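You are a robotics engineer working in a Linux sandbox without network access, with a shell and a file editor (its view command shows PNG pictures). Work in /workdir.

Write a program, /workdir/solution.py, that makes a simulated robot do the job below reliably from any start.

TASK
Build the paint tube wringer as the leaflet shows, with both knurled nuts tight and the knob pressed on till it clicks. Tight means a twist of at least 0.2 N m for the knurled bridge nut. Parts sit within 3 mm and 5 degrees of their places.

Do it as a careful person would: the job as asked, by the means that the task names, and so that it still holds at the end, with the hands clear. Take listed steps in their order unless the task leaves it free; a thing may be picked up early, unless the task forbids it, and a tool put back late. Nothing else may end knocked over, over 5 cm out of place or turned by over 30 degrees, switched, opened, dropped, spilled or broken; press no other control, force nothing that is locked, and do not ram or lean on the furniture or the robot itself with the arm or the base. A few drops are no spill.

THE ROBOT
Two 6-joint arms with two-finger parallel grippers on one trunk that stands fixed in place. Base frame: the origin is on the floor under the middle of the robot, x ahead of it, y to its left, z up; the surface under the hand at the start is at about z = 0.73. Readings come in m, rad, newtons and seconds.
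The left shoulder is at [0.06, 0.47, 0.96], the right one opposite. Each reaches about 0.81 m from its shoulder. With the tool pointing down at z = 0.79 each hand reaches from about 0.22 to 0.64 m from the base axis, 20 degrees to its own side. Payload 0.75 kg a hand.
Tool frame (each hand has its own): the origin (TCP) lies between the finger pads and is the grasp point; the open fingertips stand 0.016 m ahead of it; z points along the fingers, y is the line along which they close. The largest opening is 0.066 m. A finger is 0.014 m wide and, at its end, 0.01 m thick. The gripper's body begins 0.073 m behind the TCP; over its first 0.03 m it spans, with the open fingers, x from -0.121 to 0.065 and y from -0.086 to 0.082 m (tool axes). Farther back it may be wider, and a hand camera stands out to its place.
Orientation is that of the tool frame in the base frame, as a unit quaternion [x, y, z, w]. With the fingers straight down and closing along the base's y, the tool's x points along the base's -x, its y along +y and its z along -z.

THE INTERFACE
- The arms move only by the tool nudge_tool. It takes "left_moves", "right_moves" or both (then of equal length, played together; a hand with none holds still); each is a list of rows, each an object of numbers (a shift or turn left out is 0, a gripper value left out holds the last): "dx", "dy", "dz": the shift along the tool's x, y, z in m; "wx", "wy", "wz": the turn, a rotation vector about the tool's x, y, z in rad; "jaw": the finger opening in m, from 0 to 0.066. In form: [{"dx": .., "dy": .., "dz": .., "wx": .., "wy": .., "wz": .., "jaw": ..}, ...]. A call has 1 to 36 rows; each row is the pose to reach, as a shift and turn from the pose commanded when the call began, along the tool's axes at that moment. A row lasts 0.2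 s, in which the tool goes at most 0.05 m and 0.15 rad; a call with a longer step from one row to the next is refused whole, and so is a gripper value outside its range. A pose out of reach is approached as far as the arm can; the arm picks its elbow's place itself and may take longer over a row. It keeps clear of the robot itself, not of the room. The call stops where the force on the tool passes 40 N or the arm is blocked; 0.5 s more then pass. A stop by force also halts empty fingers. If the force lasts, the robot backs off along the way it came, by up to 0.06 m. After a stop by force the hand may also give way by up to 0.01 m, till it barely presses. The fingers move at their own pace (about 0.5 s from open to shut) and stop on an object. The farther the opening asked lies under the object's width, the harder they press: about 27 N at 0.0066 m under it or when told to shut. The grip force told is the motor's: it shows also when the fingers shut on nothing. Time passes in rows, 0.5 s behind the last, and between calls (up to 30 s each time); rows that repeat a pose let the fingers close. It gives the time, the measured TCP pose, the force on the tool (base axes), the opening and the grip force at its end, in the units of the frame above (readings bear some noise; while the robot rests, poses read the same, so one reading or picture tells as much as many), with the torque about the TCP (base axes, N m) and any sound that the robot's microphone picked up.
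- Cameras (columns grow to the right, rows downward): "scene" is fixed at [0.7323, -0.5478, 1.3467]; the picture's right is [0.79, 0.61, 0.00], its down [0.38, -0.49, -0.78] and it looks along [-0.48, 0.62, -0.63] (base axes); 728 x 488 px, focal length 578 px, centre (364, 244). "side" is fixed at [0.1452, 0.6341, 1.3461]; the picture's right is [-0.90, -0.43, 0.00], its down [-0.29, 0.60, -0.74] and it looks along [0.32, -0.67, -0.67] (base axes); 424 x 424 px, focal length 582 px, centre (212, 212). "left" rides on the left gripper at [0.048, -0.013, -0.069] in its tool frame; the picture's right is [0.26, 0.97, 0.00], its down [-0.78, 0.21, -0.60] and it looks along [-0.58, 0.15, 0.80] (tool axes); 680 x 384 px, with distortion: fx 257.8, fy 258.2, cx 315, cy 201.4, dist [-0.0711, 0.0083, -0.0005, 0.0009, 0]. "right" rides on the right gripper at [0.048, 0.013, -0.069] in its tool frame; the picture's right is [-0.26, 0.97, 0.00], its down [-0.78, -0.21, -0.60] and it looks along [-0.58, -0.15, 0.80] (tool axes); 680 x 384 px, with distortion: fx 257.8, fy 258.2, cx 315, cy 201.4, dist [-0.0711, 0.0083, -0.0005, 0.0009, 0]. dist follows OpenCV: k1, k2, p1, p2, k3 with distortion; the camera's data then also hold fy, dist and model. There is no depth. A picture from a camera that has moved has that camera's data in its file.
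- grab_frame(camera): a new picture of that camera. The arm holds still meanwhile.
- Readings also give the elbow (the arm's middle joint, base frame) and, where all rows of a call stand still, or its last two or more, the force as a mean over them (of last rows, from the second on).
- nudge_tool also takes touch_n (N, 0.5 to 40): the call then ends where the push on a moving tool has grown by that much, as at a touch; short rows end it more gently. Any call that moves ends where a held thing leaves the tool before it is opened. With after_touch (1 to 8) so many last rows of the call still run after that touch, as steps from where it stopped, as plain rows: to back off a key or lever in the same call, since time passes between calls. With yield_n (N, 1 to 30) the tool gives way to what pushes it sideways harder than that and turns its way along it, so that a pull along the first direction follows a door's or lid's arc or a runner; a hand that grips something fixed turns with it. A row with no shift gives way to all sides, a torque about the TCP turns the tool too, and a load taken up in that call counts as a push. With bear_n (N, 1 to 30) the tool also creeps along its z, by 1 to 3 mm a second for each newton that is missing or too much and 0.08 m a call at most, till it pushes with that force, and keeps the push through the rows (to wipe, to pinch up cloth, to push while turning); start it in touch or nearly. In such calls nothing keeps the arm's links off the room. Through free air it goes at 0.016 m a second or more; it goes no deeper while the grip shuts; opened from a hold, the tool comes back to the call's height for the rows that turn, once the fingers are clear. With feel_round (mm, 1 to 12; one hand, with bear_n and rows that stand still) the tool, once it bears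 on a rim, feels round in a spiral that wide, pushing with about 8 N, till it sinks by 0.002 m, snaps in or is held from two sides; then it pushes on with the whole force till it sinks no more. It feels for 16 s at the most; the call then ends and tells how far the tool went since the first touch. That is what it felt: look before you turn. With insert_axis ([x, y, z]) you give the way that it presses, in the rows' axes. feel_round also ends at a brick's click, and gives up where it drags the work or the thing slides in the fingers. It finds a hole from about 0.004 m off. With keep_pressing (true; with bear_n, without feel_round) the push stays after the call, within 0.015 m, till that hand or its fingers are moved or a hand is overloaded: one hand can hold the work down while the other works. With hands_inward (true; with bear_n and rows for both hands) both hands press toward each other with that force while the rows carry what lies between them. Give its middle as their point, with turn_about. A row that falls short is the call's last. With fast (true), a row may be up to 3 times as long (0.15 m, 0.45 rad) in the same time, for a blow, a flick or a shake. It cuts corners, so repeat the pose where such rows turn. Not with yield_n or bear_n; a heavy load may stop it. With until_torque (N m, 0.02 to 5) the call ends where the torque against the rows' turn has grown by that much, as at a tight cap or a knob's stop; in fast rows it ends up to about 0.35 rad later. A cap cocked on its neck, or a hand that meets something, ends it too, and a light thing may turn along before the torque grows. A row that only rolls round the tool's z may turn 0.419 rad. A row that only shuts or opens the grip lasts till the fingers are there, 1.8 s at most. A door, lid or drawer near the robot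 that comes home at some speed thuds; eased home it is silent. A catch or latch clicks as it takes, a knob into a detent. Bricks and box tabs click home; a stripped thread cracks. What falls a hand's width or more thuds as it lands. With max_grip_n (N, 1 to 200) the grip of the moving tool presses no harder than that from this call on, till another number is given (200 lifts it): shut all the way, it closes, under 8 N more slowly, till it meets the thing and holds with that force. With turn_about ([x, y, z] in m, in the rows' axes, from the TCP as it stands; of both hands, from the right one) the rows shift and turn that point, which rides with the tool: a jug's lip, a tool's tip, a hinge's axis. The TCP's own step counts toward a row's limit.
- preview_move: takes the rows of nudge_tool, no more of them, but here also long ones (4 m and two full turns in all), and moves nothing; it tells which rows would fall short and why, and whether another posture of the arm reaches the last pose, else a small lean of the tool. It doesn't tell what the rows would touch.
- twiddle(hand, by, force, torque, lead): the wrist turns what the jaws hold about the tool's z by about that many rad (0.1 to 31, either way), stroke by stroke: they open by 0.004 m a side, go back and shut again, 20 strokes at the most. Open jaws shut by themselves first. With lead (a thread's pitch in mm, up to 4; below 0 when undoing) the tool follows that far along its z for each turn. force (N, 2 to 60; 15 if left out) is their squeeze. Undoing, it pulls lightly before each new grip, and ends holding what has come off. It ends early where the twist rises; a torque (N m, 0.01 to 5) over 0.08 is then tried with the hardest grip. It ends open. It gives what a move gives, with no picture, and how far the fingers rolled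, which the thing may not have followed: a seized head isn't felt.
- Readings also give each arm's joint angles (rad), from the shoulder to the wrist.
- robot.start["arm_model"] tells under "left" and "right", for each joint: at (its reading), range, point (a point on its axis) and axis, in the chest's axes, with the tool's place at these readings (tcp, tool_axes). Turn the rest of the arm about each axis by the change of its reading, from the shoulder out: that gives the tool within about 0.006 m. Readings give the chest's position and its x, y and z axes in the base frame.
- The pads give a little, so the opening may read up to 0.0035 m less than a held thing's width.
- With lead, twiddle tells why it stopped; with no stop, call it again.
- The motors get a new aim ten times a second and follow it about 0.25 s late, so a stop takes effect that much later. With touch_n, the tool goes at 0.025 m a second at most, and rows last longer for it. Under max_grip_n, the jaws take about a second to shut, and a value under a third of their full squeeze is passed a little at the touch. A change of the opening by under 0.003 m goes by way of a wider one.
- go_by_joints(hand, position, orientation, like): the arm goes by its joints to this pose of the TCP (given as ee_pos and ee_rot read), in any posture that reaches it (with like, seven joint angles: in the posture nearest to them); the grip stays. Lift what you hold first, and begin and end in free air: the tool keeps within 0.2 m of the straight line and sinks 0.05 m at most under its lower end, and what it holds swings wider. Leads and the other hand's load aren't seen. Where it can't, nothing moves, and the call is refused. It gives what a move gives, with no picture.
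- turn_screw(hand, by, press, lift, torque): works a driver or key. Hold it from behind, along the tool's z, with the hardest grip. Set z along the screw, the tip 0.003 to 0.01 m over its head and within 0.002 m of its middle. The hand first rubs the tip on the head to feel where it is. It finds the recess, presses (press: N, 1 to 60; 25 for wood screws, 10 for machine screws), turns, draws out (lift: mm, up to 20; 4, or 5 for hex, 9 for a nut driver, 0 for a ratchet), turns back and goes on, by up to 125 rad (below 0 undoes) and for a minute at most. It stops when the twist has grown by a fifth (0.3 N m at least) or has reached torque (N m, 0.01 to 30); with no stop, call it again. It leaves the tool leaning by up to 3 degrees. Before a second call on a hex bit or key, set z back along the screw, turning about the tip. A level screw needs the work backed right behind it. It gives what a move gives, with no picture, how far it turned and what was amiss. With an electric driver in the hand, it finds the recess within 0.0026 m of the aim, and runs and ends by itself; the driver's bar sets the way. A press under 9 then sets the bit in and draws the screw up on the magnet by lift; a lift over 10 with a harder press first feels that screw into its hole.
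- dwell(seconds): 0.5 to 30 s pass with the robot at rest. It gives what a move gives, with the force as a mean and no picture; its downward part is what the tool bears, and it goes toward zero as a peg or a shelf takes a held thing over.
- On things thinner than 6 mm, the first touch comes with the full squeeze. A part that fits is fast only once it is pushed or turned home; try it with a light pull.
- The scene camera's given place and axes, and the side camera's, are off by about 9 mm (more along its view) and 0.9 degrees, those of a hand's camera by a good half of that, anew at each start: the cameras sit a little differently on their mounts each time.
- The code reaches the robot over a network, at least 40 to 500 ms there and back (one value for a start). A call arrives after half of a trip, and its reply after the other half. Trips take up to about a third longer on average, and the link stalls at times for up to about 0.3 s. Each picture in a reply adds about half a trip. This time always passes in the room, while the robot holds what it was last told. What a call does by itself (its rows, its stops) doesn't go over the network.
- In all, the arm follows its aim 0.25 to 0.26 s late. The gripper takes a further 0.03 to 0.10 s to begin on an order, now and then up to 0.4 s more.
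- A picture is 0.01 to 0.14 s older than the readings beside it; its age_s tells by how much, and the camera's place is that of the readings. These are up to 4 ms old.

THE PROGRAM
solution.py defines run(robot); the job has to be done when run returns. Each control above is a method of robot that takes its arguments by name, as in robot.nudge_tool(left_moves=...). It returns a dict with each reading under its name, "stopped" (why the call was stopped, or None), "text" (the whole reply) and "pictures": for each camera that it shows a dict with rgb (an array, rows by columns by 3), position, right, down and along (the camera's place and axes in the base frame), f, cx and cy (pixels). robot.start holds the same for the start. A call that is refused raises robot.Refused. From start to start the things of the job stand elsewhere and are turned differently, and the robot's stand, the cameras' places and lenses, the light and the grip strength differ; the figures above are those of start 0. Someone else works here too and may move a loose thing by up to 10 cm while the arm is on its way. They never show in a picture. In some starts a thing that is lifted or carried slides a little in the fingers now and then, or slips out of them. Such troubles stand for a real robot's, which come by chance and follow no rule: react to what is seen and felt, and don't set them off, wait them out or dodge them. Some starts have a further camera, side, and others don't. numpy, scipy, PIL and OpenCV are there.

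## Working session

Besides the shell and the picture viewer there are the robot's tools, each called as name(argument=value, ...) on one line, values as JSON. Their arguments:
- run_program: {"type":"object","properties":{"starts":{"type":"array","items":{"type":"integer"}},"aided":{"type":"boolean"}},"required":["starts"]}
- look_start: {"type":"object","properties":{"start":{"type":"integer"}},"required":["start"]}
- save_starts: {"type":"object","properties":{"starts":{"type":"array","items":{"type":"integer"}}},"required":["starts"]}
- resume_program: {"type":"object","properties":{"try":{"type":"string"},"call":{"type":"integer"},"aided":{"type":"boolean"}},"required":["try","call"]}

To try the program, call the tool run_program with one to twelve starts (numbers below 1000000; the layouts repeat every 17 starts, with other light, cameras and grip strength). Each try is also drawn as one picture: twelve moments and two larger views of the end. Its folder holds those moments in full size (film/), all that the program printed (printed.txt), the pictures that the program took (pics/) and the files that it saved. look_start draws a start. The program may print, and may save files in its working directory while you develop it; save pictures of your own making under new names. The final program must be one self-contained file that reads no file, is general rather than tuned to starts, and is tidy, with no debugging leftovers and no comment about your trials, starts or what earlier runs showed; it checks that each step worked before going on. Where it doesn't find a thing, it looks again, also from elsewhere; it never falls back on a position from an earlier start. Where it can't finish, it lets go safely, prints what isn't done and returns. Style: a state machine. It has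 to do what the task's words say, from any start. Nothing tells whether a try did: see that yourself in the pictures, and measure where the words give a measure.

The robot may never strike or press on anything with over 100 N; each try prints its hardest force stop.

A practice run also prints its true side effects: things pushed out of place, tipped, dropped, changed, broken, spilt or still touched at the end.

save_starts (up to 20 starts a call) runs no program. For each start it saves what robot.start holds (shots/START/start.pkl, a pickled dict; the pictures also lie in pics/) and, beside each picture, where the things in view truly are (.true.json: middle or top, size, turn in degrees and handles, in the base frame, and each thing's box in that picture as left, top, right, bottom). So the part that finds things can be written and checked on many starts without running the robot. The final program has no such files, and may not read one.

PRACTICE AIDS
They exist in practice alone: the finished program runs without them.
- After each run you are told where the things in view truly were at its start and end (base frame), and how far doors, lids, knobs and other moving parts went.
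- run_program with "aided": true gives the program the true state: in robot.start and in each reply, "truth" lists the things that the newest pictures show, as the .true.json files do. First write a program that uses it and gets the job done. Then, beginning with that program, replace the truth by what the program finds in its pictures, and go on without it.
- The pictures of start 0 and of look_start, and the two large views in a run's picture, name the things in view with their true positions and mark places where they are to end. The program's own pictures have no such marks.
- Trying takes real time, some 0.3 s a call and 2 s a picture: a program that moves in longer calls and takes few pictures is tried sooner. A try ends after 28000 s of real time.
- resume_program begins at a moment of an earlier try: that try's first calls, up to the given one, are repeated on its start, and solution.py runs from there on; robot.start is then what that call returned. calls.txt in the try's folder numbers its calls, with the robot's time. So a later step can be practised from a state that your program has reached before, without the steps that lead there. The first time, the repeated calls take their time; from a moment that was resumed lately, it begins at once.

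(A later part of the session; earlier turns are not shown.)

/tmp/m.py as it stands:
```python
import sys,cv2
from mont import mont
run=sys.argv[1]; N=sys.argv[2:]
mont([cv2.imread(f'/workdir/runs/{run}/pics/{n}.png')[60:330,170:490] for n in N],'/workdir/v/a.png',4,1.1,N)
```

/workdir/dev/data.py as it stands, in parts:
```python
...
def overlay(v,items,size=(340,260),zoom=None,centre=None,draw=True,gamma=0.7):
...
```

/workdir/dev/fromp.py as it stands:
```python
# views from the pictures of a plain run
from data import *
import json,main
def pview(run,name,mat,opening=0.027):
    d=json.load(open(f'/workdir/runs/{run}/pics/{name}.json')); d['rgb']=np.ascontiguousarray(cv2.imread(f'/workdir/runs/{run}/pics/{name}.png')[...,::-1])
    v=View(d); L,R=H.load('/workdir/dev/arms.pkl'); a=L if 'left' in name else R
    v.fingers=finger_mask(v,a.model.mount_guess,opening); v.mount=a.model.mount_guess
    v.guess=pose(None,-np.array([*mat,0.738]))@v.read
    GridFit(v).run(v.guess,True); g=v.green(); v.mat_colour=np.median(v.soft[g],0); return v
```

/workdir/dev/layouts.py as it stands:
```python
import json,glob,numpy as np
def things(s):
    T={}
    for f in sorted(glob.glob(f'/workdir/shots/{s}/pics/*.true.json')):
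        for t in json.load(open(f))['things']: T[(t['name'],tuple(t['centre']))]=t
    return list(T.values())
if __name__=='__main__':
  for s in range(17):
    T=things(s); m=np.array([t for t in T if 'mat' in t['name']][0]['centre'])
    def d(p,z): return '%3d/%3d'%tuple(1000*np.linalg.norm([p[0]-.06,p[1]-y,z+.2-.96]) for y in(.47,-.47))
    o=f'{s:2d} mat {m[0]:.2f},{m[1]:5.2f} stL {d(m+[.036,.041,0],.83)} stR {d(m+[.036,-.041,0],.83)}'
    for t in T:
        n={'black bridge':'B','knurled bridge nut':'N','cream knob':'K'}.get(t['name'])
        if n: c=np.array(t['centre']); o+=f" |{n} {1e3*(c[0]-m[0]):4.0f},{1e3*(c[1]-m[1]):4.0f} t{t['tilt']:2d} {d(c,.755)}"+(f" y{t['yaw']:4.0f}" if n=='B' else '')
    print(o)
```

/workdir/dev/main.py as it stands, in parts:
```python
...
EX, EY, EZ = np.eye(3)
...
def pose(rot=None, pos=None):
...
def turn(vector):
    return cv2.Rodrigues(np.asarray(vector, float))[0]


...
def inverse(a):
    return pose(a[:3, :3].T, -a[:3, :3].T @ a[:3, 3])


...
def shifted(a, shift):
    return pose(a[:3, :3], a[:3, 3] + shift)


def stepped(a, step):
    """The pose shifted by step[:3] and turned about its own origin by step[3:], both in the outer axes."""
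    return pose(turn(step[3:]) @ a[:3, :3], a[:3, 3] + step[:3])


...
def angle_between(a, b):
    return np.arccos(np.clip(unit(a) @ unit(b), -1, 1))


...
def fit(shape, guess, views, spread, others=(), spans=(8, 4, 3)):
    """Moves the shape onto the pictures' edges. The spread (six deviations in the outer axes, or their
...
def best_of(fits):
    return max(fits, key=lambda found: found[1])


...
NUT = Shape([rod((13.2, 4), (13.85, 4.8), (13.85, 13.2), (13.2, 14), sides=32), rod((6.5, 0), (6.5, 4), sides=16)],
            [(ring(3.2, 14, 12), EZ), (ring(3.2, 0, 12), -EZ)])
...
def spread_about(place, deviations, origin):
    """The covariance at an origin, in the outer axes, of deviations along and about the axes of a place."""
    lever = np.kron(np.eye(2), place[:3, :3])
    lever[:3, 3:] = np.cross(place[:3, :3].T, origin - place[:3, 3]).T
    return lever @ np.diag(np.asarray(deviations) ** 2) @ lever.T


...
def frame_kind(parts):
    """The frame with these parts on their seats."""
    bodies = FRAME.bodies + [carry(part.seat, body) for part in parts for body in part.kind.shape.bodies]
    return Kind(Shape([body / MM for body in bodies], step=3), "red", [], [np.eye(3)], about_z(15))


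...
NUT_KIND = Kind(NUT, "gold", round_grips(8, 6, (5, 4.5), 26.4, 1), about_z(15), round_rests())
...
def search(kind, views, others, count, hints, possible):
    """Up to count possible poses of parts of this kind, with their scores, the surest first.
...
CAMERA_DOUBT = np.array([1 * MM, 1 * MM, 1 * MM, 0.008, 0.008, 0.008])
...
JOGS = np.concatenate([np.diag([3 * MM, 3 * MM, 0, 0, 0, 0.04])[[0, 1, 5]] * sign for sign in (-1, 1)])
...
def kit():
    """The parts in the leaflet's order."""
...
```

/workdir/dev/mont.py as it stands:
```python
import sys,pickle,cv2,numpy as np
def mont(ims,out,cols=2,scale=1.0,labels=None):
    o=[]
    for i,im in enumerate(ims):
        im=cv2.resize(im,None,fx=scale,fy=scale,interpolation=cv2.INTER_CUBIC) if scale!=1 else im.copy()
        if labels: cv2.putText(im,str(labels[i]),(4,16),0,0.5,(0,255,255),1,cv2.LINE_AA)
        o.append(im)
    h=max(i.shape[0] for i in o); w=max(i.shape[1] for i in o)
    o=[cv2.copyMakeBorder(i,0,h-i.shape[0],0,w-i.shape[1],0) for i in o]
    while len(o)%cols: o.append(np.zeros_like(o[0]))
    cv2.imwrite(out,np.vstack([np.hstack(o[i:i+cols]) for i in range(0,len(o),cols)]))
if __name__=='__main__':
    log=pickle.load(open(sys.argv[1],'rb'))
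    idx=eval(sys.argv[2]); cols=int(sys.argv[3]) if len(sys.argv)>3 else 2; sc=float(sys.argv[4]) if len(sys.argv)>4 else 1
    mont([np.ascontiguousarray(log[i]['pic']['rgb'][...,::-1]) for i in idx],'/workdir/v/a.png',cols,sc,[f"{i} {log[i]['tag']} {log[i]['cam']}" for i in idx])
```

```bash
cd /workdir; cat src/50_planning.py; cat dev/rs.sh; cat dev/exp.py | head -70
```

```text
# ---------------------------------------------------------------------------------------------- room to move

def skin(body, step):
    """Points spread over the surface of a convex body."""
    points = []
    for a, b, c in body[ConvexHull(body).simplices]:
        n = int(max(norm(b - a), norm(c - a), norm(c - b)) / step * 1.5) + 1
        points += [a + (b - a) * i / n + (c - a) * j / n for i in range(n + 1) for j in range(n + 1 - i)]
    points = np.concatenate([body, points])
    return np.concatenate([body, points[np.unique((points / step).round(), axis=0, return_index=True)[1]]])


PALM = MM * np.concatenate([skin(body, 9) for body in (
    block((-24, 24), (-86, 86), (-100, -73)), block((22, 66), (-32, 32), (-95, -69)), rod((42, -100), (42, -235), sides=12),
    prism([(-24, -80), (-112, -92), (-122, -100), (-122, -122), (-80, -140), (-24, -140)], (-24, 24)))])
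ONE_FINGER = np.concatenate([skin(body.reshape(-1, 3), 4 * MM) for body in [PAD] + [finger(0, 1)[k:k + 2] for k in range(1, len(FINGER) - 1)]])
RELEASE = 9 * MM
RELEASE_HEIGHTS = np.array([0, 3, 6, 10]) * MM
RELAY_COST, MISHAP_COST, DETOUR_COST, FALL_COST = 2.0, 4.0, 15.0, 2.5 / MM
ALIKE = np.array([0.012, 0.012, 0.012, 0.2, 0.2, 0.2])
ROOMY_SPOT = np.array([-0.1, -0.08])
ARC_STEP = 0.135


def fingers(opening):
    one = ONE_FINGER + [0, opening / 2, 0]
    return np.concatenate([one, one * [1, -1, 1]])


class Terrain:
    """The height of everything around the mat, as a map, and the tool's poses in which a pick has failed.
    The leaflet is taken to lean close behind the mat, or behind the parts that lie farther out than that."""

    CELL, CORNER, SIZE = 0.002, np.array([-0.5, -0.6]), (460, 600)
    LEAFLET_FOOT, LEAFLET_GAP, LEAFLET_SLOPE, LEAFLET_TOP = 0.18, 0.025, 2.1, 0.27
    MARGINS = ((6 * MM, 16 * MM, 0.0), (4 * MM, 10 * MM, 0.7), (2 * MM, 4 * MM, 3.0))

    def __init__(self, solids, mishaps=(), farthest=0.0):
        self.mishaps = mishaps
        self.cells = self.CORNER + self.CELL * np.moveaxis(np.indices(self.SIZE), 0, -1)
        self.floor = floor_at(self.cells).astype(np.float32)
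        foot = max(self.LEAFLET_FOOT, farthest + self.LEAFLET_GAP)
        leaflet = np.minimum((self.cells[..., 0] - foot) * self.LEAFLET_SLOPE, self.LEAFLET_TOP)
        self.things = np.where(leaflet > 0, leaflet, -1).astype(np.float32)
        self.maps = {}
        for shape, place in solids:
            for body, planes in zip(shape.bodies, shape.planes):
                self._add(carry(place, body), planes @ inverse(place))

    def _add(self, corners, planes):
        low, high = self._cell(corners.min(0)), self._cell(corners.max(0)) + 1
        area = np.s_[low[0]:high[0], low[1]:high[1]]
        slope = np.where(np.abs(planes[:, 2]) < 1e-4, 1e-4, planes[:, 2])
        level = -(self.cells[area] @ planes[:, :2].T + planes[:, 3] - 0.5 * MM) / slope
        top, bottom = level[..., slope > 0].min(-1), level[..., slope < 0].max(-1)
        self.things[area] = np.maximum(self.things[area], np.where(top >= bottom, top, -1))

    def _cell(self, points):
        return np.clip(((points[..., :2] - self.CORNER) / self.CELL).round().astype(int), 0, np.array(self.SIZE) - 1)

    def rise(self, points, margin, grazing=False):
        """How far the points must go up to keep the margin; grazing ones may come close to the floor."""
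        if (margin, grazing) not in self.maps:
            disc = cv2.getStructuringElement(cv2.MORPH_ELLIPSE, (2 * round(margin / self.CELL) + 1,) * 2)
            floor = cv2.dilate(self.floor, np.ones((3, 3))) if grazing else cv2.dilate(self.floor, disc) + margin
            self.maps[margin, grazing] = np.maximum(floor, cv2.dilate(self.things, disc) + margin)
        return (self.maps[margin, grazing][tuple(self._cell(points).T)] - points[:, 2]).max()

    def tightness(self, tools, opening):
        """A cost for how closely the hand passes other things at these poses; infinite where it would touch."""
        tips, palm = (np.concatenate([carry(tool, points) for tool in tools]) for points in (fingers(opening), PALM))
        for tip_margin, palm_margin, cost in self.MARGINS:
            if self.rise(tips, tip_margin, grazing=True) <= 0 and self.rise(palm, palm_margin) <= 0:
                return cost
        return np.inf

    def wariness(self, tool):
        return MISHAP_COST * sum(norm(gap(tool, mishap) / ALIKE) < 1 for mishap in self.mishaps)


def backed(tool, distance):
    return shifted(tool, -distance * tool[:3, 2])


def raised(place, height):
    return shifted(place, height * EZ)


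def awkwardness(arm, tool):
    """A cost for nearing full stretch, the shoulder's stop or a straight wrist, for jaws that close aslant and for a twisted wrist."""
    q = arm.joints(tool)
    nearness = np.array([(arm.stretch(tool) - 0.555) / 0.025, (q[1] - 1.13) / 0.04, (0.45 - q[4]) / 0.15])
    return (nearness.clip(0) ** 2).sum() + 6 * tool[2, 1] ** 2 + 0.05 * norm(q[[3, 5]])


class Choice:
    """An arm, a grip, and the tool's pose for them."""

    def __init__(self, cost, arm, grip, tool):
        self.cost, self.arm, self.grip, self.tool = cost, arm, grip, tool
        self.arc = None

    @property
    def total(self):
        return self.cost + self.grip.cost


def choose(arm, grip, places, terrain, way_in=None):
    """The best of a part's equivalent poses to hold it in. With way_in, the part comes from that side and the camera looks ahead."""
    best = Choice(np.inf, arm, grip, None)
    tools = places @ grip.tool
    tools = [tool for tool in tools[tools[:, 2, 2] < -0.4]
             if (way_in is None or (tool @ arm.model.mount)[:3, 2] @ way_in < 0) and arm.reaches(tool)]
    for cost, _, tool in sorted((awkwardness(arm, t) + terrain.wariness(t), i, t) for i, t in enumerate(tools)):
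        if cost >= best.cost:
            break
        path = [backed(tool, distance) for distance in (0, 0.008, 0.02, 0.045)]
        opening = grip.opening
        if way_in is not None:
            path += [shifted(tool, way_in * distance) for distance in (0.02, 0.04)]
            opening = grip.width + RELEASE
        cost += terrain.tightness(path, opening)
        if cost < best.cost and all(arm.reaches(step, REACH + 0.008, 0.18) for step in path):
            best = Choice(cost, arm, grip, tool)
    return best


def choices(arms, kind, grips, place, terrain, way_in=None):
    """Every arm and grip that can hold a part in this pose."""
    found = (choose(arm, grip, place @ kind.turns, terrain, way_in) for arm in arms for grip in grips)
    return {(choice.arm, choice.grip): choice for choice in found if choice.cost < np.inf}


def turning_choices(arms, seat, terrain):
    """Every arm and grip that can turn a nut on this seat, each with its longest clockwise arc of angles.
    Where the stud is too far for an upright tool, a leaning one swings round the stud's axis."""
    found = {}
    for arm, grip in ((arm, grip) for arm in arms for grip in NUT_KIND.fine_grips if grip.tool[2, 2] < -0.75):
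        arcs, roll = [[]], -np.inf
        for angle in -ARC_STEP * np.arange(4 * np.pi / ARC_STEP):
            tool = seat @ pose(rot_z(angle)) @ grip.tool
            fine = arm.reaches(raised(tool, 0.01)) and abs(arm.joints(tool)[5]) < 2.8 and arm.joints(tool)[4] > 0.45
            if not fine or arm.joints(tool)[5] < roll:
                arcs.append([])
            if fine and terrain.tightness([raised(tool, 3 * MM)], grip.opening) < np.inf:
                arcs[-1].append(angle)
            else:
                arcs.append([])
            roll = arm.joints(tool)[5] if fine else -np.inf
        arc = list(max(arcs, key=len))
        while arc and arm.stretch(seat @ pose(rot_z(arc[0])) @ grip.tool) > EASY_REACH:
            arc.pop(0)
        if len(arc) > 6:
            tool = seat @ pose(rot_z(arc[0])) @ grip.tool
            found[arm, grip] = Choice(100 / len(arc) - 2.5 - grip.cost / 2, arm, grip, tool)
            found[arm, grip].arc = np.array(arc)
    return found


def free_spots(kind, place, terrain):
    """The poses on the bare mat in which a part may be put down for a while."""
    for rest in kind.next_rests(place):
        for x in np.arange(-0.14, 0.141, 0.035):
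            for y in np.arange(-0.225, 0.226, 0.0375):
                spot = kind.lying(rest, np.array([x, y]))
                outline = np.concatenate([carry(end, np.r_[kind.shape.points, kind.inside]) for end in (spot, kind.at_rest(spot))])
                if (np.abs(outline[:, :2]) < MAT_HALF - 0.008).all() and terrain.rise(outline * [1, 1, 0] + 1e-4, 0.012, True) <= 0:
                    yield spot


def cheapest(found, count):
    """Of each arm's choices, the few that cost least."""
    found = sorted(found, key=lambda choice: choice.total)
    return [choice for k, choice in enumerate(found) if sum(other.arm is choice.arm for other in found[:k]) < count]


def onward_cost(arms, kind, place, lasts, terrain, limit):
    """What it takes to go on from a pose on the mat: at best one of the last choices, else one more detour."""
    cost = DETOUR_COST * (2 - place[2, 2]) + 30 * norm(place[:2, 3] - ROOMY_SPOT)
    if kind.overturned(place) and cost < limit:
        picks = (choose(arm, grip, place @ kind.turns, terrain) for grip in kind.righting_grips(place) for arm in arms)
        cost += DETOUR_COST * all(pick.cost > DETOUR_COST / 2 for pick in picks)
    for last in lasts:
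        if last.total < min(limit, cost):
            cost = min(cost, last.total + choose(last.arm, last.grip, place @ kind.turns, terrain).cost)
    return cost


def relay(arms, kind, place, firsts, puts, terrain, limit=np.inf):
    """The best way to lay a part down so that it can go on from there: the pick, and the pose to let it go in, at need just above the mat."""
    best, lasts = (None, None), cheapest(puts.values(), 6)
    for spot in sorted(free_spots(kind, place, terrain), key=lambda spot: norm(spot[:2, 3] - ROOMY_SPOT)) if firsts else ():
        base = RELAY_COST + 3 * (norm(spot[:2, 3] - place[:2, 3]) + norm(spot[:2, 3]))
        base += onward_cost(arms, kind, kind.at_rest(spot), lasts, terrain, limit - base - min(first.total for first in firsts))
        for height, first in product(RELEASE_HEIGHTS, firsts):
            cost = base + first.total + FALL_COST * height
            if cost < limit:
                put = choose(first.arm, first.grip, raised(spot, height) @ kind.turns, terrain, EZ)
                if cost + put.cost < limit:
                    limit, best = cost + put.cost, (first, put.tool @ inverse(put.grip.tool))
    LOG("relay", limit)
    return best


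def plan(arms, kind, place, puts, terrain):
    """How to bring a part to one of the puts: the pick, and the put unless the part has to be laid down first."""
    picks = choices(arms, kind, kind.fine_grips, place, terrain)
    direct = [(picks[key].cost + put.total, picks[key], put) for key, put in puts.items() if key in picks]
    cost, pick, put = min(direct, key=lambda option: option[0], default=(np.inf, None, None))
    if cost > RELAY_COST + min((put.total for put in puts.values()), default=0.0) + 1:
        picks.update(choices(arms, kind, [grip for grip in kind.grips if grip.rough], place, terrain))
        firsts = cheapest(picks.values(), 10) + cheapest([picks[key] for key in product(arms, kind.righting_grips(place)) if key in picks], 4)
        first, _ = relay(arms, kind, place, firsts, puts, terrain, cost)
        if first is not None:
            pick, put = first, None
    LOG("plan", cost, pick and pick.arm.side, pick and pick.tool, put and put.tool)
    return pick, put
#!/bin/bash
# rs.sh RUN N STATE [UNTIL] -> solution.py resumes there;  no args -> whole run
if [ $# = 0 ]; then c="go.whole(robot)"; else c="go.resume(robot,'$1',$2,'$3','$4')"; fi
printf "import sys; sys.path.insert(0,'/workdir/dev')\nimport go\ndef run(robot):\n    $c\n" > /workdir/solution.py
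from main import *
import harness as H, main
def ori(yaw=0,pitch=0,roll=0): return rot_z(np.radians(yaw))@DOWN@rot_y(np.radians(pitch))@turn([np.radians(roll),0,0])
def vantage(arm,target,dist,yaw,lean):
    """tool pose looking at the target"""
    R=turn(lean)@rot_z(yaw)@DOWN; C=R@arm.model.mount[:3,:3]
    G=pose(R,target-dist*(C@unit([0,-0.3,1]))-R@arm.model.mount[:3,3]); return G
TOUR=((0.30,0,0,0),(0.26,-50,0,0),(0.22,-100,0,0),(0.22,-40,20,0),(0.22,-10,0,25),(0.22,20,-15,0),(0.22,60,0,0),(0.22,100,0,-10),(0.22,40,10,-20),(0.2,0,0,0))
def calibrate(arm):
    for dist,yaw,lx,ly in TOUR:
        o=arm.outward; az=np.arctan2(*(-arm.root[1::-1]))
        for k in range(12):
            G=vantage(arm,np.array([0,0.06*o,0])+unit(arm.root*[1,1,0])*0.02*k,dist,az+np.radians(yaw)*o,rot_z(az)@np.radians([lx*o,ly,0]))
            if arm.reaches(G,0.57): break
        else: print('skip'); continue
        G[2,3]=max(G[2,3],0.135)
        arm.move(G,wait=2); pre=arm.model.tool(arm.q)@arm.model.mount; v=arm.look(learn=True); e=gap(v.place,arm.model.tool(arm.q)@arm.model.mount); e0=gap(v.place,pre)
        print(arm.side,v.located,'pre',e0[:3]*1e3,np.degrees(e0[3:]),'post',e[:3]*1e3,'mount',arm.model.values[12:15]*1e3)
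def setup(robot):
    robot=H.Proxy(robot); H.log_views(main)
    mat=find_mat([View(p) for p in robot.start['pictures'].values()])
    L,R=Arm(robot,'left',mat),Arm(robot,'right',mat)
    return robot,L,R
def park(a): return a.model.base@pose(DOWN,[0.33,0.45*a.outward,1.0])
def resume(robot,f):
    robot=H.Proxy(robot); H.log_views(main); robot.n=int(f.split('_')[-1].split('.')[0])
    L,R=H.load('/workdir/runs/'+f,robot)[:2]
    return robot,L,R
import layouts,os
def MAT():
    s=int(os.getcwd().split('start')[-1])%17
    m=np.array([t for t in layouts.things(s) if 'mat' in t['name']][0]['centre']); m[2]=0.738; return m
def all_truth(robot,names):
    T={}
    for cam in ('scene','side','left','right'):
        if cam not in robot.start['pictures'] and cam=='side': continue
        robot.grab_frame(camera=cam)
        for t in robot.truth: T[(t['name'],tuple(t['centre']))]=t
        if all(any(n in k[0] for k in T) for n in names): break
    return list(T.values())
def truth(robot,name,near=None):
    m=MAT(); c=[(np.array(t['centre'])-m,t) for t in all_truth(robot,[name]) if name in t['name']]
    if near is not None: c.sort(key=lambda k:norm(k[0]-near))
    return c[0] if c else (None,None)
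def tell(robot,*names):
    m=MAT()
    print('   T',' ; '.join(f"{t['name'].split()[-1]} {((np.array(t['centre'])-m)*1e3).round().astype(int)} y{t['yaw']:.0f} t{t['tilt']}" for t in all_truth(robot,names) if any(n in t['name'] for n in names)))
def up(G,h): return shifted(G,[0,0,h])
def aim_cam(arm,target,eye,roll=0):
    """tool pose with the camera at eye looking at target (target in the free upper part of the picture)"""
    d=unit(np.array(target)-eye); look=arm.model.mount[:3,:3]@unit([0,-0.35,1])
    R0=rot_z(roll)@DOWN; R=swing(R0@look,d)@R0
    return pose(R,eye-R@arm.model.mount[:3,3])
def short(r): return ' | '.join(l for l in r['text'].splitlines() if not l.startswith(('chest','left_e','right_e','left_j','right_j','truth','left_ft','right_ft','clock')))
def best_roll(arm,f):
    c=[(np.abs(arm.joints(G)[[3,5]]).sum(),G) for G in map(f,np.radians(np.arange(-180,180,15))) if arm.reaches(G)]
    return min(c,key=lambda k:k[0])[1] if c else None
def see(arm,target,eye):
    G=best_roll(arm,lambda r:aim_cam(arm,target,np.array(eye),r))
    if G is None: print('no view'); return
    arm.move(G,wait=2); return arm.look()
def tpick(robot,arm,name,R,z=0.020,near=None,jaw=0.066,squeeze=None,off=(0,0,0)):
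    c,t=truth(robot,name,near); arm.set_jaws(jaw)
    for i in range(3):
        G=pose(R,np.array([c[0],c[1],z])+off); arm.move(up(G,0.12)); arm.move(up(G,0.04)); arm.look()
        c2,t=truth(robot,name,c)
        if norm(c2-c)<0.002: break
        c=c2; arm.move(up(G,0.12))
    arm.settle(up(G,0.035),0.8*MM); arm.move(G,speed=0.01); e=gap(arm.tool,G)[:3]*1e3
    r=arm.set_jaws(0.0,squeeze); print('pick',name,c*1e3,'err',e,arm.opening,r[arm.side+'_gripper_force']); arm.look(); arm.move(up(G,0.12),speed=0.015); arm.look(); tell(robot,name); print('   tool',arm.tool[:3,3]*1e3)
```

```bash
cd /workdir/dev; export PYTHONPATH=.:$PYTHONPATH; sed -i 's/GridFit(v).run(v.guess,True); g=v.green(); v.mat_colour=np.median(v.soft\[g\],0); return v/GridFit(v).run(v.guess,True); return v/' fromp.py; cat > /tmp/g.py <<'E'
from fromp import *
import layouts
K=kit(); fk=frame_kind(K[:3]); ims=[]; prev=None
m=np.array([t for t in layouts.things(195%17) if 'mat' in t['name']][0]['centre']); print(m)
for n in (233,249,373,397,404,435,443,465,468):
    v=pview('056_start195',f'{n}_left',m[:2])
    if not v.located and prev is not None: v.place=prev@v.guess
    else: prev=v.place@inverse(v.guess)
    sp=np.diag(main.FLAT**2)+spread_about(v.place,CAMERA_DOUBT*(1/6 if v.located else 2),np.zeros(3))
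    F,s=best_of([fit(fk.shape,stepped(np.eye(4),j),[v],sp,(),(14,9,5,3)) for j in JOGS]); print(n,v.located,' frame',H.fmt(F),s)
    T=v.place@inverse(v.mount)
    g=pose(None,T[:3,3]+T[:3,2]*.012-[0,0,.008]) 
    N,s=best_of([fit(NUT,shifted(g,[0,0,dz])@pose(turn(T[:3,1]*tl)),[v],main.LOOSE*[1,1,1,1,1,1e-3],(),(14,9,5,3)) for dz in (-.003,0,.003) for tl in (-.3,0,.3)]); print('    nut',H.fmt(inverse(F@K[3].seat)@N),round(s,2),'tilt',np.degrees(angle_between(N[:3,2],EZ)).round(1),'tool',H.fmt(inverse(F@K[3].seat)@T), 'held',H.fmt(inverse(T)@N))
    if n in (233,249,373,465): ims.append(overlay(v,[(NUT,N),(fk.shape,F)],(350,350),zoom=3)); ims.append(overlay(v,[(NUT,N),(fk.shape,F)],(350,350),zoom=3,draw=False))
mont(ims,'/workdir/v/a.png',4)
E
python3 /tmp/g.py
```

```text
[0.3 0.1 0.7]
233 True  frame <-0.1,-0.2,-0.1 y0 t0> 0.6188738171774294
    nut <-0.8,1.8,20.7 y0 t10> 0.73 tilt 9.7 tool <-6.7,1.0,52.9 y-52 t23> held <-9.8,-4.5,30.9 y-57 t33>
249 True  frame <-0.1,-0.2,-0.1 y0 t0> 0.5995366579868603
    nut <1.7,-1.6,8.1 y-0 t4> 0.8 tilt 3.6 tool <-6.7,-1.1,39.8 y-52 t24> held <-7.8,-5.6,31.4 y-53 t24>
373 False  frame <4.4,-7.7,2.9 y0 t1> 0.6528427781448979
    nut <0.8,6.6,37.2 y0 t18> 0.36 tilt 18.2 tool <-7.9,12.4,55.1 y-75 t34> held <-3.6,-7.1,19.1 y-72 t48>
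397 False  frame <5.1,-7.7,2.8 y1 t1> 0.613560171817933
    nut <-3.4,-0.1,2.4 y2 t33> 0.36 tilt 34.1 tool <-5.1,13.2,37.6 y-76 t35> held <-9.4,1.0,36.4 y-69 t13>
404 False  frame <4.1,-7.8,3.0 y0 t1> 0.6498717741258593
    nut <-10.5,3.8,14.0 y-0 t3> 0.31 tilt 2.2 tool <-9.2,14.1,49.9 y-75 t33> held <-11.8,3.1,35.3 y-79 t35>
435 False  frame <4.8,-7.9,2.9 y1 t1> 0.6196209926378063
    nut <-1.6,-1.1,6.4 y2 t32> 0.35 tilt 33.3 tool <-4.9,10.6,36.1 y-77 t35> held <-7.2,-0.9,31.2 y-68 t17>
443 False  frame <4.1,-7.7,3.1 y1 t1> 0.6440067880850191
    nut <-4.5,2.0,21.9 y0 t27> 0.33 tilt 28.0 tool <-7.4,11.7,51.2 y-76 t34> held <-8.1,-0.8,30.0 y-66 t19>
465 False  frame <4.4,-7.3,2.8 y1 t1> 0.622775054366221
    nut <3.3,4.5,20.6 y1 t14> 0.37 tilt 13.7 tool <-5.4,10.7,35.8 y-78 t35> held <-2.1,-6.8,17.2 y-77 t45>
468 True  frame <-0.1,0.2,-0.1 y0 t0> 0.597290710584293
    nut <2.9,-4.0,19.4 y5 t23> 0.35 tilt 23.0 tool <11.3,2.2,36.5 y174 t34> held <-3.4,-6.4,18.7 y166 t55>
```

View /workdir/v/a.png

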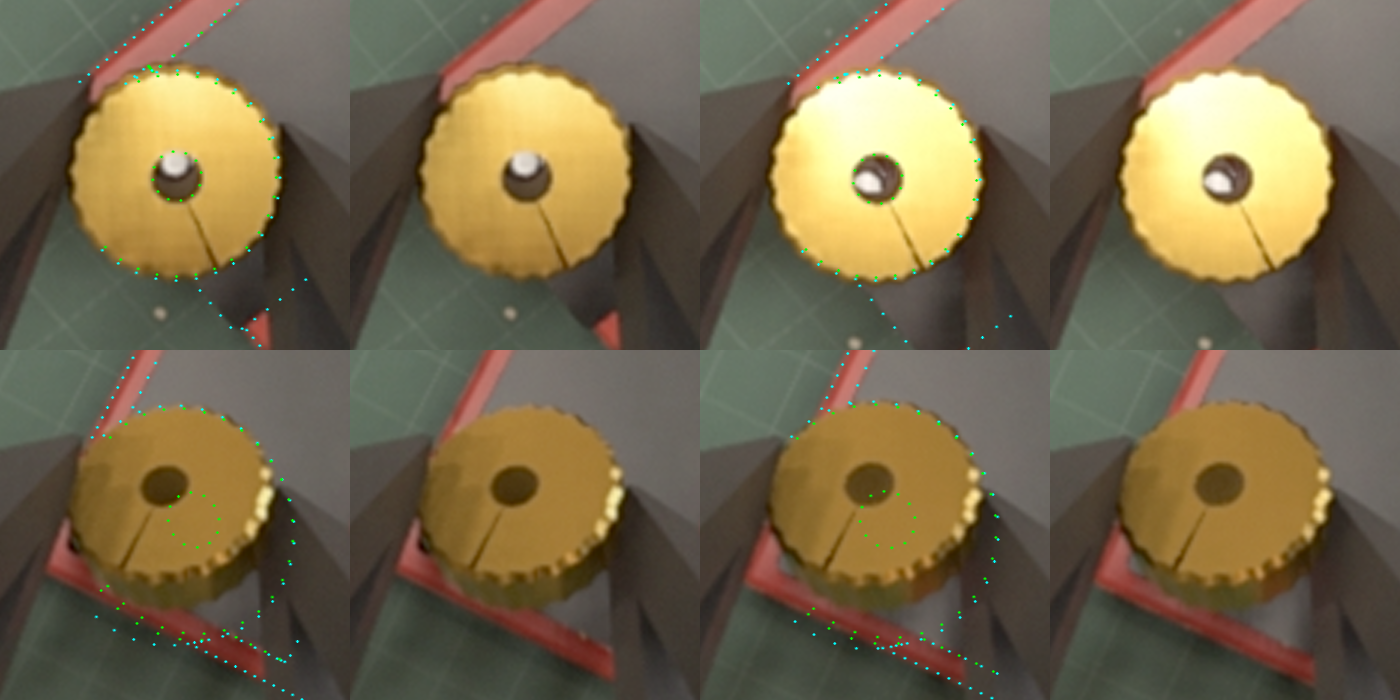

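```bash
cd /workdir; ls -d runs/04[4-9]* runs/05[2-5]* | tr '\n' ' '; f=$(ls -d runs/053* | head -1); grep -n "load left nut" $f/printed.txt | head -3; awk '/at grip left nut/{p=1} p{print; n++} n>75{exit}' $f/printed.txt | cut -c1-150
```

```text
runs/044_start101 runs/044_start105 runs/044_start112 runs/044_start87 runs/044_start89 runs/044_start90 runs/044_start91 runs/044_start97 runs/044_start98 runs/044_start99 runs/045_start100 runs/045_start87 runs/045_start89 runs/045_start92 runs/045_start93 runs/045_start94 runs/045_start95 runs/045_start98 runs/046_start100 runs/046_start84 runs/046_start87 runs/046_start89 runs/046_start90 runs/046_start92 runs/046_start93 runs/046_start94 runs/046_start95 runs/046_start98 runs/047_start113 runs/047_start114 runs/047_start115 runs/047_start116 runs/047_start117 runs/047_start118 runs/047_start119 runs/047_start120 runs/047_start121 runs/047_start122 runs/047_start123 runs/047_start124 runs/048_start125 runs/048_start126 runs/048_start128 runs/048_start129 runs/048_start130 runs/048_start131 runs/048_start133 runs/048_start134 runs/048_start138 runs/048_start140 runs/049_start142 runs/049_start143 runs/049_start144 runs/049_start145 runs/049_start146 runs/049_start147 runs/049_start149 runs/049_start151 runs/049_start154 runs/049_start155 runs/049_start162 runs/049_start163 runs/052_start173 runs/052_start179 runs/052_start181 runs/052_start185 runs/053_start173 runs/053_start179 runs/053_start181 runs/053_start185 runs/054_start181 runs/055_start170 runs/055_start175 runs/055_start181 runs/055_start185 
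```

```bash
cd /workdir; cat dev/go.py | head -70; ls runs/053_start173; grep -c . runs/053_start173/printed.txt; head -30 runs/053_start173/printed.txt | cut -c1-200
```

```text
import sys; sys.path.insert(0,'/workdir/dev')
import resource,main,harness as H,traceback,numpy as np,time
main.MOST_TROUBLES=5
def drive(robot,job,state,until=None):
    t0=time.time()
    try:
        while state and not (until and until in (state.__name__, job.part and job.part.name)):
            state=job.step(state)
            if state and state.__name__!='choose_part': H.save(robot,job,state.__name__+' '+(job.part.name if job.part else ''))
    except Exception as e:
        main.LOG(traceback.format_exc()); print('FAILED',state.__name__,robot.n,repr(e))
    print('calls',robot.n,'t',robot.clock,'real',int(time.time()-t0),'cpu',int(time.process_time()),'MB',resource.getrusage(0).ru_maxrss>>10)
def resume(robot,run,n,name,until=None):
    robot,job=H.resume(robot,run,n)
    drive(robot,job,getattr(job,name),until)
def whole(robot):
    robot=H.wrap(robot); job=main.Job(robot); drive(robot,job,job.look_round)
calls.txt
film
film.png
fits.pkl
log.txt
moves.pkl
pics
printed.txt
replies.txt
solution.py
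state_123.pkl
state_164.pkl
state_198.pkl
state_228.pkl
state_390.pkl
state_423.pkl
state_447.pkl
state_448.pkl
state_493.pkl
state_518.pkl
state_658.pkl
state_699.pkl
state_76.pkl
views
4
The left nut is tight, at a twist of 0.34 N m.
Trouble: the right nut came up off its stud
The right nut is tight, at a twist of 0.36 N m.
calls 699 t 1283.9 real 1143 cpu 153 MB 309
```

```bash
cd /workdir; awk '/at grip left nut/{p=1} p{print; n++} n>62{exit}' runs/053_start173/log.txt | cut -c1-130; ls runs/04[4-9]*/log.txt runs/05*/log.txt | wc -l
```

```text
208 at grip left nut [-0.4 0.2 -1.0|0.2 0.2 -0.2]
211 load left nut [-0.1 0.2 0.0|-0.0 0.3 -0.1] 0.714 0.733 0.0262
215 load left nut [0.0 0.0 0.0|0.2 0.0 -0.1] 0.758 0.757 0.0262
215 frame [0.3 -0.4 -0.0|-0.0 0.0 0.1] 0.641
216 slide 18.3 [-0.915 -1.38 17.4]
216   settle [0.911 1.39 -1.39e-14] 1.66
217   settle [0.997 0.941 0.107] 1.37
218 slide 14.8 [-0.985 -0.591 16.3]
218   settle [0.983 0.594 -1.39e-14] 1.15
219   settle [-0.638 -0.776 0.862] 1
220 slide 12.8 [0.715 0.547 13.7]
220   settle [-0.714 -0.55 0] 0.901
221   settle [0.614 -1.77 1.66] 1.88
222   settle [0.387 -1.47 3.29] 1.52
223   settle [-0.398 0.6 4.2] 0.72
224 slide 10.8 [-0.134 -0.463 7.74]
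224   settle [0.132 0.463 0] 0.482
225 slide 8.8 [-0.134 -0.461 7.54]
225   settle [0.133 0.462 0] 0.48
226 slide 6.8 [0.261 -0.355 6.04]
227 load left nut [-0.0 -0.0 0.1|-0.0 -0.1 0.0] 0.806 0.81 0.0261
227 frame [0.2 0.0 -0.2|-0.0 -0.1 -0.3] 0.622
227 threaded [-0.0402 -0.298 6.3] 0.241
228 == state 228 run_nut_down left nut t=454.8
228 arc 41 20
229 stroke 1.89 6 [-0.6 0.8 4.3|-0.2 -0.1 0.3] 26.1 0.05 False
230 stroke 3.78 5.7 [-0.0 0.8 4.0|-0.0 0.0 0.1] 25.8 0.05 False
231 stroke 5.4 5.44 [0.1 0.1 3.8|-0.2 -0.1 -0.1] 25.8 0.06 False
235   settle [0.01 -0.768 -2.19] 0.768
236   settle [-0.42 0.561 -0.958] 0.7
239 stroke 1.89 5.14 [-0.5 0.8 0.1|-0.1 -0.1 -0.2] 26.1 0.06 False
240 stroke 3.78 4.84 [0.2 1.3 0.5|-0.2 -0.3 0.1] 25.7 0.09 False
241 stroke 5.4 4.58 [0.4 0.4 0.5|-0.1 -0.0 0.3] 25.7 0.05 False
242 frame [-0.1 0.2 -0.1|0.0 -0.0 -0.1] 0.548
242 measure left nut [-0.0 -0.1 -0.2|0.0 -0.0 -0.0] 0.779
246   settle [-0.476 -1.3 -1.24] 1.39
247   settle [-0.577 -1 -0.642] 1.16
248   settle [0.669 0.786 -0.134] 1.03
249   settle [0.568 0.788 -0.333] 0.971
249   settle [0.568 0.788 -0.333] 0.971
252 stroke 1.89 4.04 [-0.5 0.8 0.1|-0.3 -0.2 -0.2] 26.3 0.06 False
253 stroke 3.78 3.74 [-0.9 2.1 0.5|0.2 -0.1 0.1] 26.3 0.09 False
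254 frame [-0.4 0.7 -0.1|0.0 -0.0 0.9] 0.59
254 measure left nut [-0.1 0.1 -0.0|-0.1 0.0 -0.0] 0.822
257   settle [-0.331 -1.88 -0.958] 1.91
258   settle [-0.779 0.104 -0.38] 0.786
261 stroke 1.89 3.39 [-0.6 0.5 0.2|-0.4 -0.1 -0.1] 26.3 0.05 False
262 stroke 3.78 3.09 [-0.8 1.9 0.4|0.1 -0.3 0.1] 26.3 0.05 False
263 stroke 5.4 2.83 [-0.8 1.4 0.4|0.1 -0.0 0.1] 26.3 0.1 False
267   settle [-0.0665 -1.32 -1.81] 1.32
268   settle [-0.498 0.0207 -1.18] 0.499
271 stroke 1.89 2.53 [-2.3 2.2 -0.1|-0.0 -0.0 -0.1] 25.8 0.09 False
272 frame [-0.2 1.1 -0.1|0.0 0.1 0.6] 0.538
272 measure left nut [-0.1 0.1 -0.3|-0.0 -0.1 0.0] 0.772
275   settle [1.12 -1.71 -0.202] 2.05
276   settle [0.589 -0.125 0.074] 0.602
279 stroke 1.89 1.95 [0.3 0.3 0.3|-0.4 -0.3 -0.1] 26.3 0.06 False
280 stroke 3.78 1.65 [-1.1 1.6 0.5|0.2 -0.0 -0.4] 26.3 0.04 False
281 stroke 5.4 1.39 [-1.2 2.0 0.5|0.3 0.2 0.0] 26.3 0.1 False
285   settle [0.484 -1.53 -0.0453] 1.6
286   settle [-0.596 0.953 1.06] 1.12
287   settle [0.888 0.493 0.764] 1.02
288   settle [0.4 -0.227 0.648] 0.46
75
```

```bash
cd /workdir; cat > /tmp/st.py <<'E'
import glob,re,numpy as np,collections
np.set_printoptions(precision=2,suppress=True,linewidth=170)
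load=collections.defaultdict(list); th=[]; first=[]
for f in sorted(glob.glob('runs/04[4-9]*/log.txt')+glob.glob('runs/05*/log.txt')):
    L=open(f).read().splitlines(); cur=None; lastslide=None
    for i,l in enumerate(L):
        m=re.match(r'\d+ load (.*?) \[.*\] (\S+) (\S+) (\S+)',l)
        if m: cur=m[1]; load[cur.split()[-1] if 'nut' in cur else cur].append((max(float(m[2]),float(m[3])),f[5:18],l.split()[0]))
        m=re.match(r'\d+ slide (\S+) \[(.*)\]',l)
        if m: lastslide=(float(m[1]),float(m[2].split()[2]))
        m=re.match(r'\d+ threaded \[(.*)\] (\S+)',l)
        if m and 'nut' in cur:
            o=np.array(m[1].split(),float); nxt=L[i+1:i+9]
            ok=any('run_nut_down' in x for x in nxt); reg='settle' in L[i+1] and ok
            ms=next((x for x in L[i:] if 'measure' in x or 'TROUBLE' in x),'')
            th.append((f[5:18],l.split()[0],np.hypot(*o[:2]),o[2],float(m[2]),lastslide,ok,reg,ms[:70]))
for k,v in load.items():
    a=np.array([x[0] for x in v]); print(k,len(a),np.percentile(a,[0,1,5,25,50,95]),sorted(v)[:4])
A=np.array([t[2:5] for t in th if t[6]]); print(len(A)); print(np.percentile(A,[0,5,25,50,75,95,100],axis=0).T)
for t in th:
    if t[3]>7.0 or t[7] or not t[6] or t[2]>1.3: print(t[0],t[1],np.array(t[2:5]),*t[5:])
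E
python3 /tmp/st.py
```

```text
Traceback (most recent call last):
  File "/tmp/st.py", line 10, in <module>
    if m: lastslide=(float(m[1]),float(m[2].split()[2]))
                                 ~~~~~^^^^^^^^^^^^^^^^^
ValueError: could not convert string to float: '54.4]'
```

```bash
cd /workdir; sed -i "s/slide (\\\\S+) \\\\\[(.\*)\\\\\]/slide (\\\\S+) \\\\[(.*?)\\\\]/; s/threaded \\\\\[(.\*)\\\\\]/threaded \\\\[(.*?)\\\\]/" /tmp/st.py; python3 /tmp/st.py
```

```text
steel roller 128 [0.5  0.51 0.54 0.61 0.65 0.78] [(0.5, '048_start133/', '89'), (0.509, '048_start126/', '105'), (0.51, '044_start97/l', '80'), (0.519, '049_start154/', '85')]
brass roller 119 [0.51 0.52 0.55 0.59 0.62 0.76] [(0.508, '048_start126/', '195'), (0.522, '044_start91/l', '154'), (0.525, '049_start155/', '164'), (0.528, '049_start151/', '136')]
bridge 225 [0.32 0.49 0.59 0.67 0.72 0.81] [(0.323, '050_start84/l', '148'), (0.349, '045_start93/l', '159'), (0.486, '045_start93/l', '107'), (0.499, '045_start94/l', '176')]
nut 349 [0.52 0.56 0.62 0.71 0.76 0.82] [(0.52, '050_start99/l', '235'), (0.531, '050_start84/l', '259'), (0.537, '049_start146/', '217'), (0.565, '050_start90/l', '87')]
knob 160 [0.23 0.26 0.37 0.44 0.51 0.58] [(0.226, '045_start100/', '86'), (0.256, '044_start112/', '611'), (0.261, '049_start163/', '611'), (0.266, '049_start146/', '584')]
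70
[[0.03 0.08 0.21 0.38 0.56 1.16 1.62]
 [5.38 5.59 5.92 6.14 6.38 7.06 7.43]
 [0.06 0.1  0.23 0.35 0.43 0.52 4.22]]
044_start98/l 449 [1.3  7.15 0.47] (2.8, 7.29) True False 466 measure right nut [0.0 0.0 0.6|0.0 0.0 -0.0] 0.791
045_start94/l 232 [0.41 6.08 0.27] (0.8, 6.55) False False 
045_start95/l 242 [0.48 7.15 0.63] (1.8, 7.29) False False 
048_start126/ 721 [0.12 6.66 0.07] (6.8, 6.52) True True 742 measure right nut [-0.0 0.1 0.3|-0.0 0.0 0.0] 0.761
048_start134/ 237 [1.62 5.92 0.27] (8.8, 5.91) True False 264 measure left nut [0.1 0.0 -0.4|-0.0 -0.0 0.0] 0.7
049_start143/ 586 [0.21 6.63 0.19] (6.3, 6.57) True True 606 measure right nut [-0.0 0.0 0.7|-0.0 -0.0 0.0] 0.719
049_start144/ 438 [0.08 7.43 0.41] (6.8, 6.5) True False 453 measure right nut [0.1 -0.0 0.0|0.0 0.1 0.0] 0.788
049_start146/ 252 [0.15 7.22 0.38] (2.8, 7.09) True False 267 measure left nut [-0.1 -0.1 0.3|0.0 -0.1 0.0] 0.716
049_start154/ 501 [ 4.36 10.1   1.07] (0.8, 9.92) False False 538 measure right nut [0.1 -0.3 -0.0|0.0 0.0 -0.0] 0.74
049_start163/ 244 [0.17 7.37 0.29] (0.8, 6.93) True False 258 measure left nut [-0.1 -0.2 0.6|0.0 -0.0 -0.0] 0.714
049_start163/ 418 [ 3.91 11.2   0.71] (14.8, 11.1) False False 449 measure right nut [-0.0 -0.0 0.2|0.0 -0.0 0.0] 0.752
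050_start84/l 351 [0.35 6.68 0.11] (6.8, 6.25) False False 
050_start89/l 210 [0.46 6.14 0.32] (8.8, 6.02) False False 
050_start92/l 220 [0.32 5.77 0.39] (6.3, 5.58) False False 
050_start94/l 195 [0.44 6.23 0.29] (8.8, 6.32) False False 
050_start95/l 220 [0.38 5.58 0.55] (6.8, 6.28) False False 
050_start98/l 213 [0.27 6.86 0.11] (4.8, 6.49) False False 
050_start99/l 399 [0.45 6.33 0.53] (8.3, 6.48) False False 
053_start185/ 245 [1.42 6.01 0.43] (6.3, 6.11) True False 270 measure left nut [-0.0 0.0 -0.6|-0.0 -0.0 0.0] 0.745
```

```bash
cd /workdir/dev; export PYTHONPATH=.:$PYTHONPATH; python3 /tmp/m.py 056_start195 468_left 476_left 512_left 555_left 598_left 640_left 810_left 852_left; grep -n "" ../runs/056_start195/calls.txt | sed -n 402,420p | tr '\n' ';'; cat > /tmp/g2.py <<'E'
from fromp import *
import layouts
K=kit(); fk=frame_kind(K[:3])
m=np.array([t for t in layouts.things(195%17) if 'mat' in t['name']][0]['centre'])
V=[pview('056_start195',n,m[:2],0.048) for n in '476_left 478_left 480_left 482_left 484_left 486_left 488_left 492_right 495_right 497_right 499_right 501_right 503_right 505_right 507_right'.split()]
V=[v for v in V if v.located]; print(len(V))
F,s=fit(fk.shape,np.eye(4),V,main.FLAT,(),(9,5,3)); print(H.fmt(F),s)
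hint=[[F@shifted(K[3].seat,EZ*K[3].entry*sh) for sh in (0,.5,1)]]
for p,s in search(NUT_KIND,V,[(fk.shape,F)],2,hint,lambda p:True): print(H.fmt(inverse(F@K[3].seat)@p),s)
E
python3 /tmp/g2.py
```

```text
402:402 824.0 s nudge_tool;403:403 825.1 s nudge_tool;404:404 826.2 s nudge_tool;405:405 827.3 s nudge_tool;406:406 828.4 s nudge_tool;407:407 829.5 s nudge_tool;408:408 830.6 s nudge_tool;409:409 831.8 s nudge_tool;410:410 832.9 s nudge_tool;411:411 834.0 s nudge_tool;412:412 835.1 s nudge_tool;413:413 836.1 s nudge_tool;414:414 837.2 s nudge_tool;415:415 838.3 s nudge_tool;416:416 839.4 s nudge_tool;417:417 840.5 s nudge_tool;418:418 841.6 s nudge_tool;419:419 842.7 s nudge_tool;420:420 843.8 s nudge_tool;13
<-0.3,0.1,-0.0 y0 t0> 0.5940119618908233
<-1.8,0.4,9.5 y-58 t59> 0.601993287105857
<70.2,-144.0,-83.0 y-0 t0> 0.5239976935380419
```

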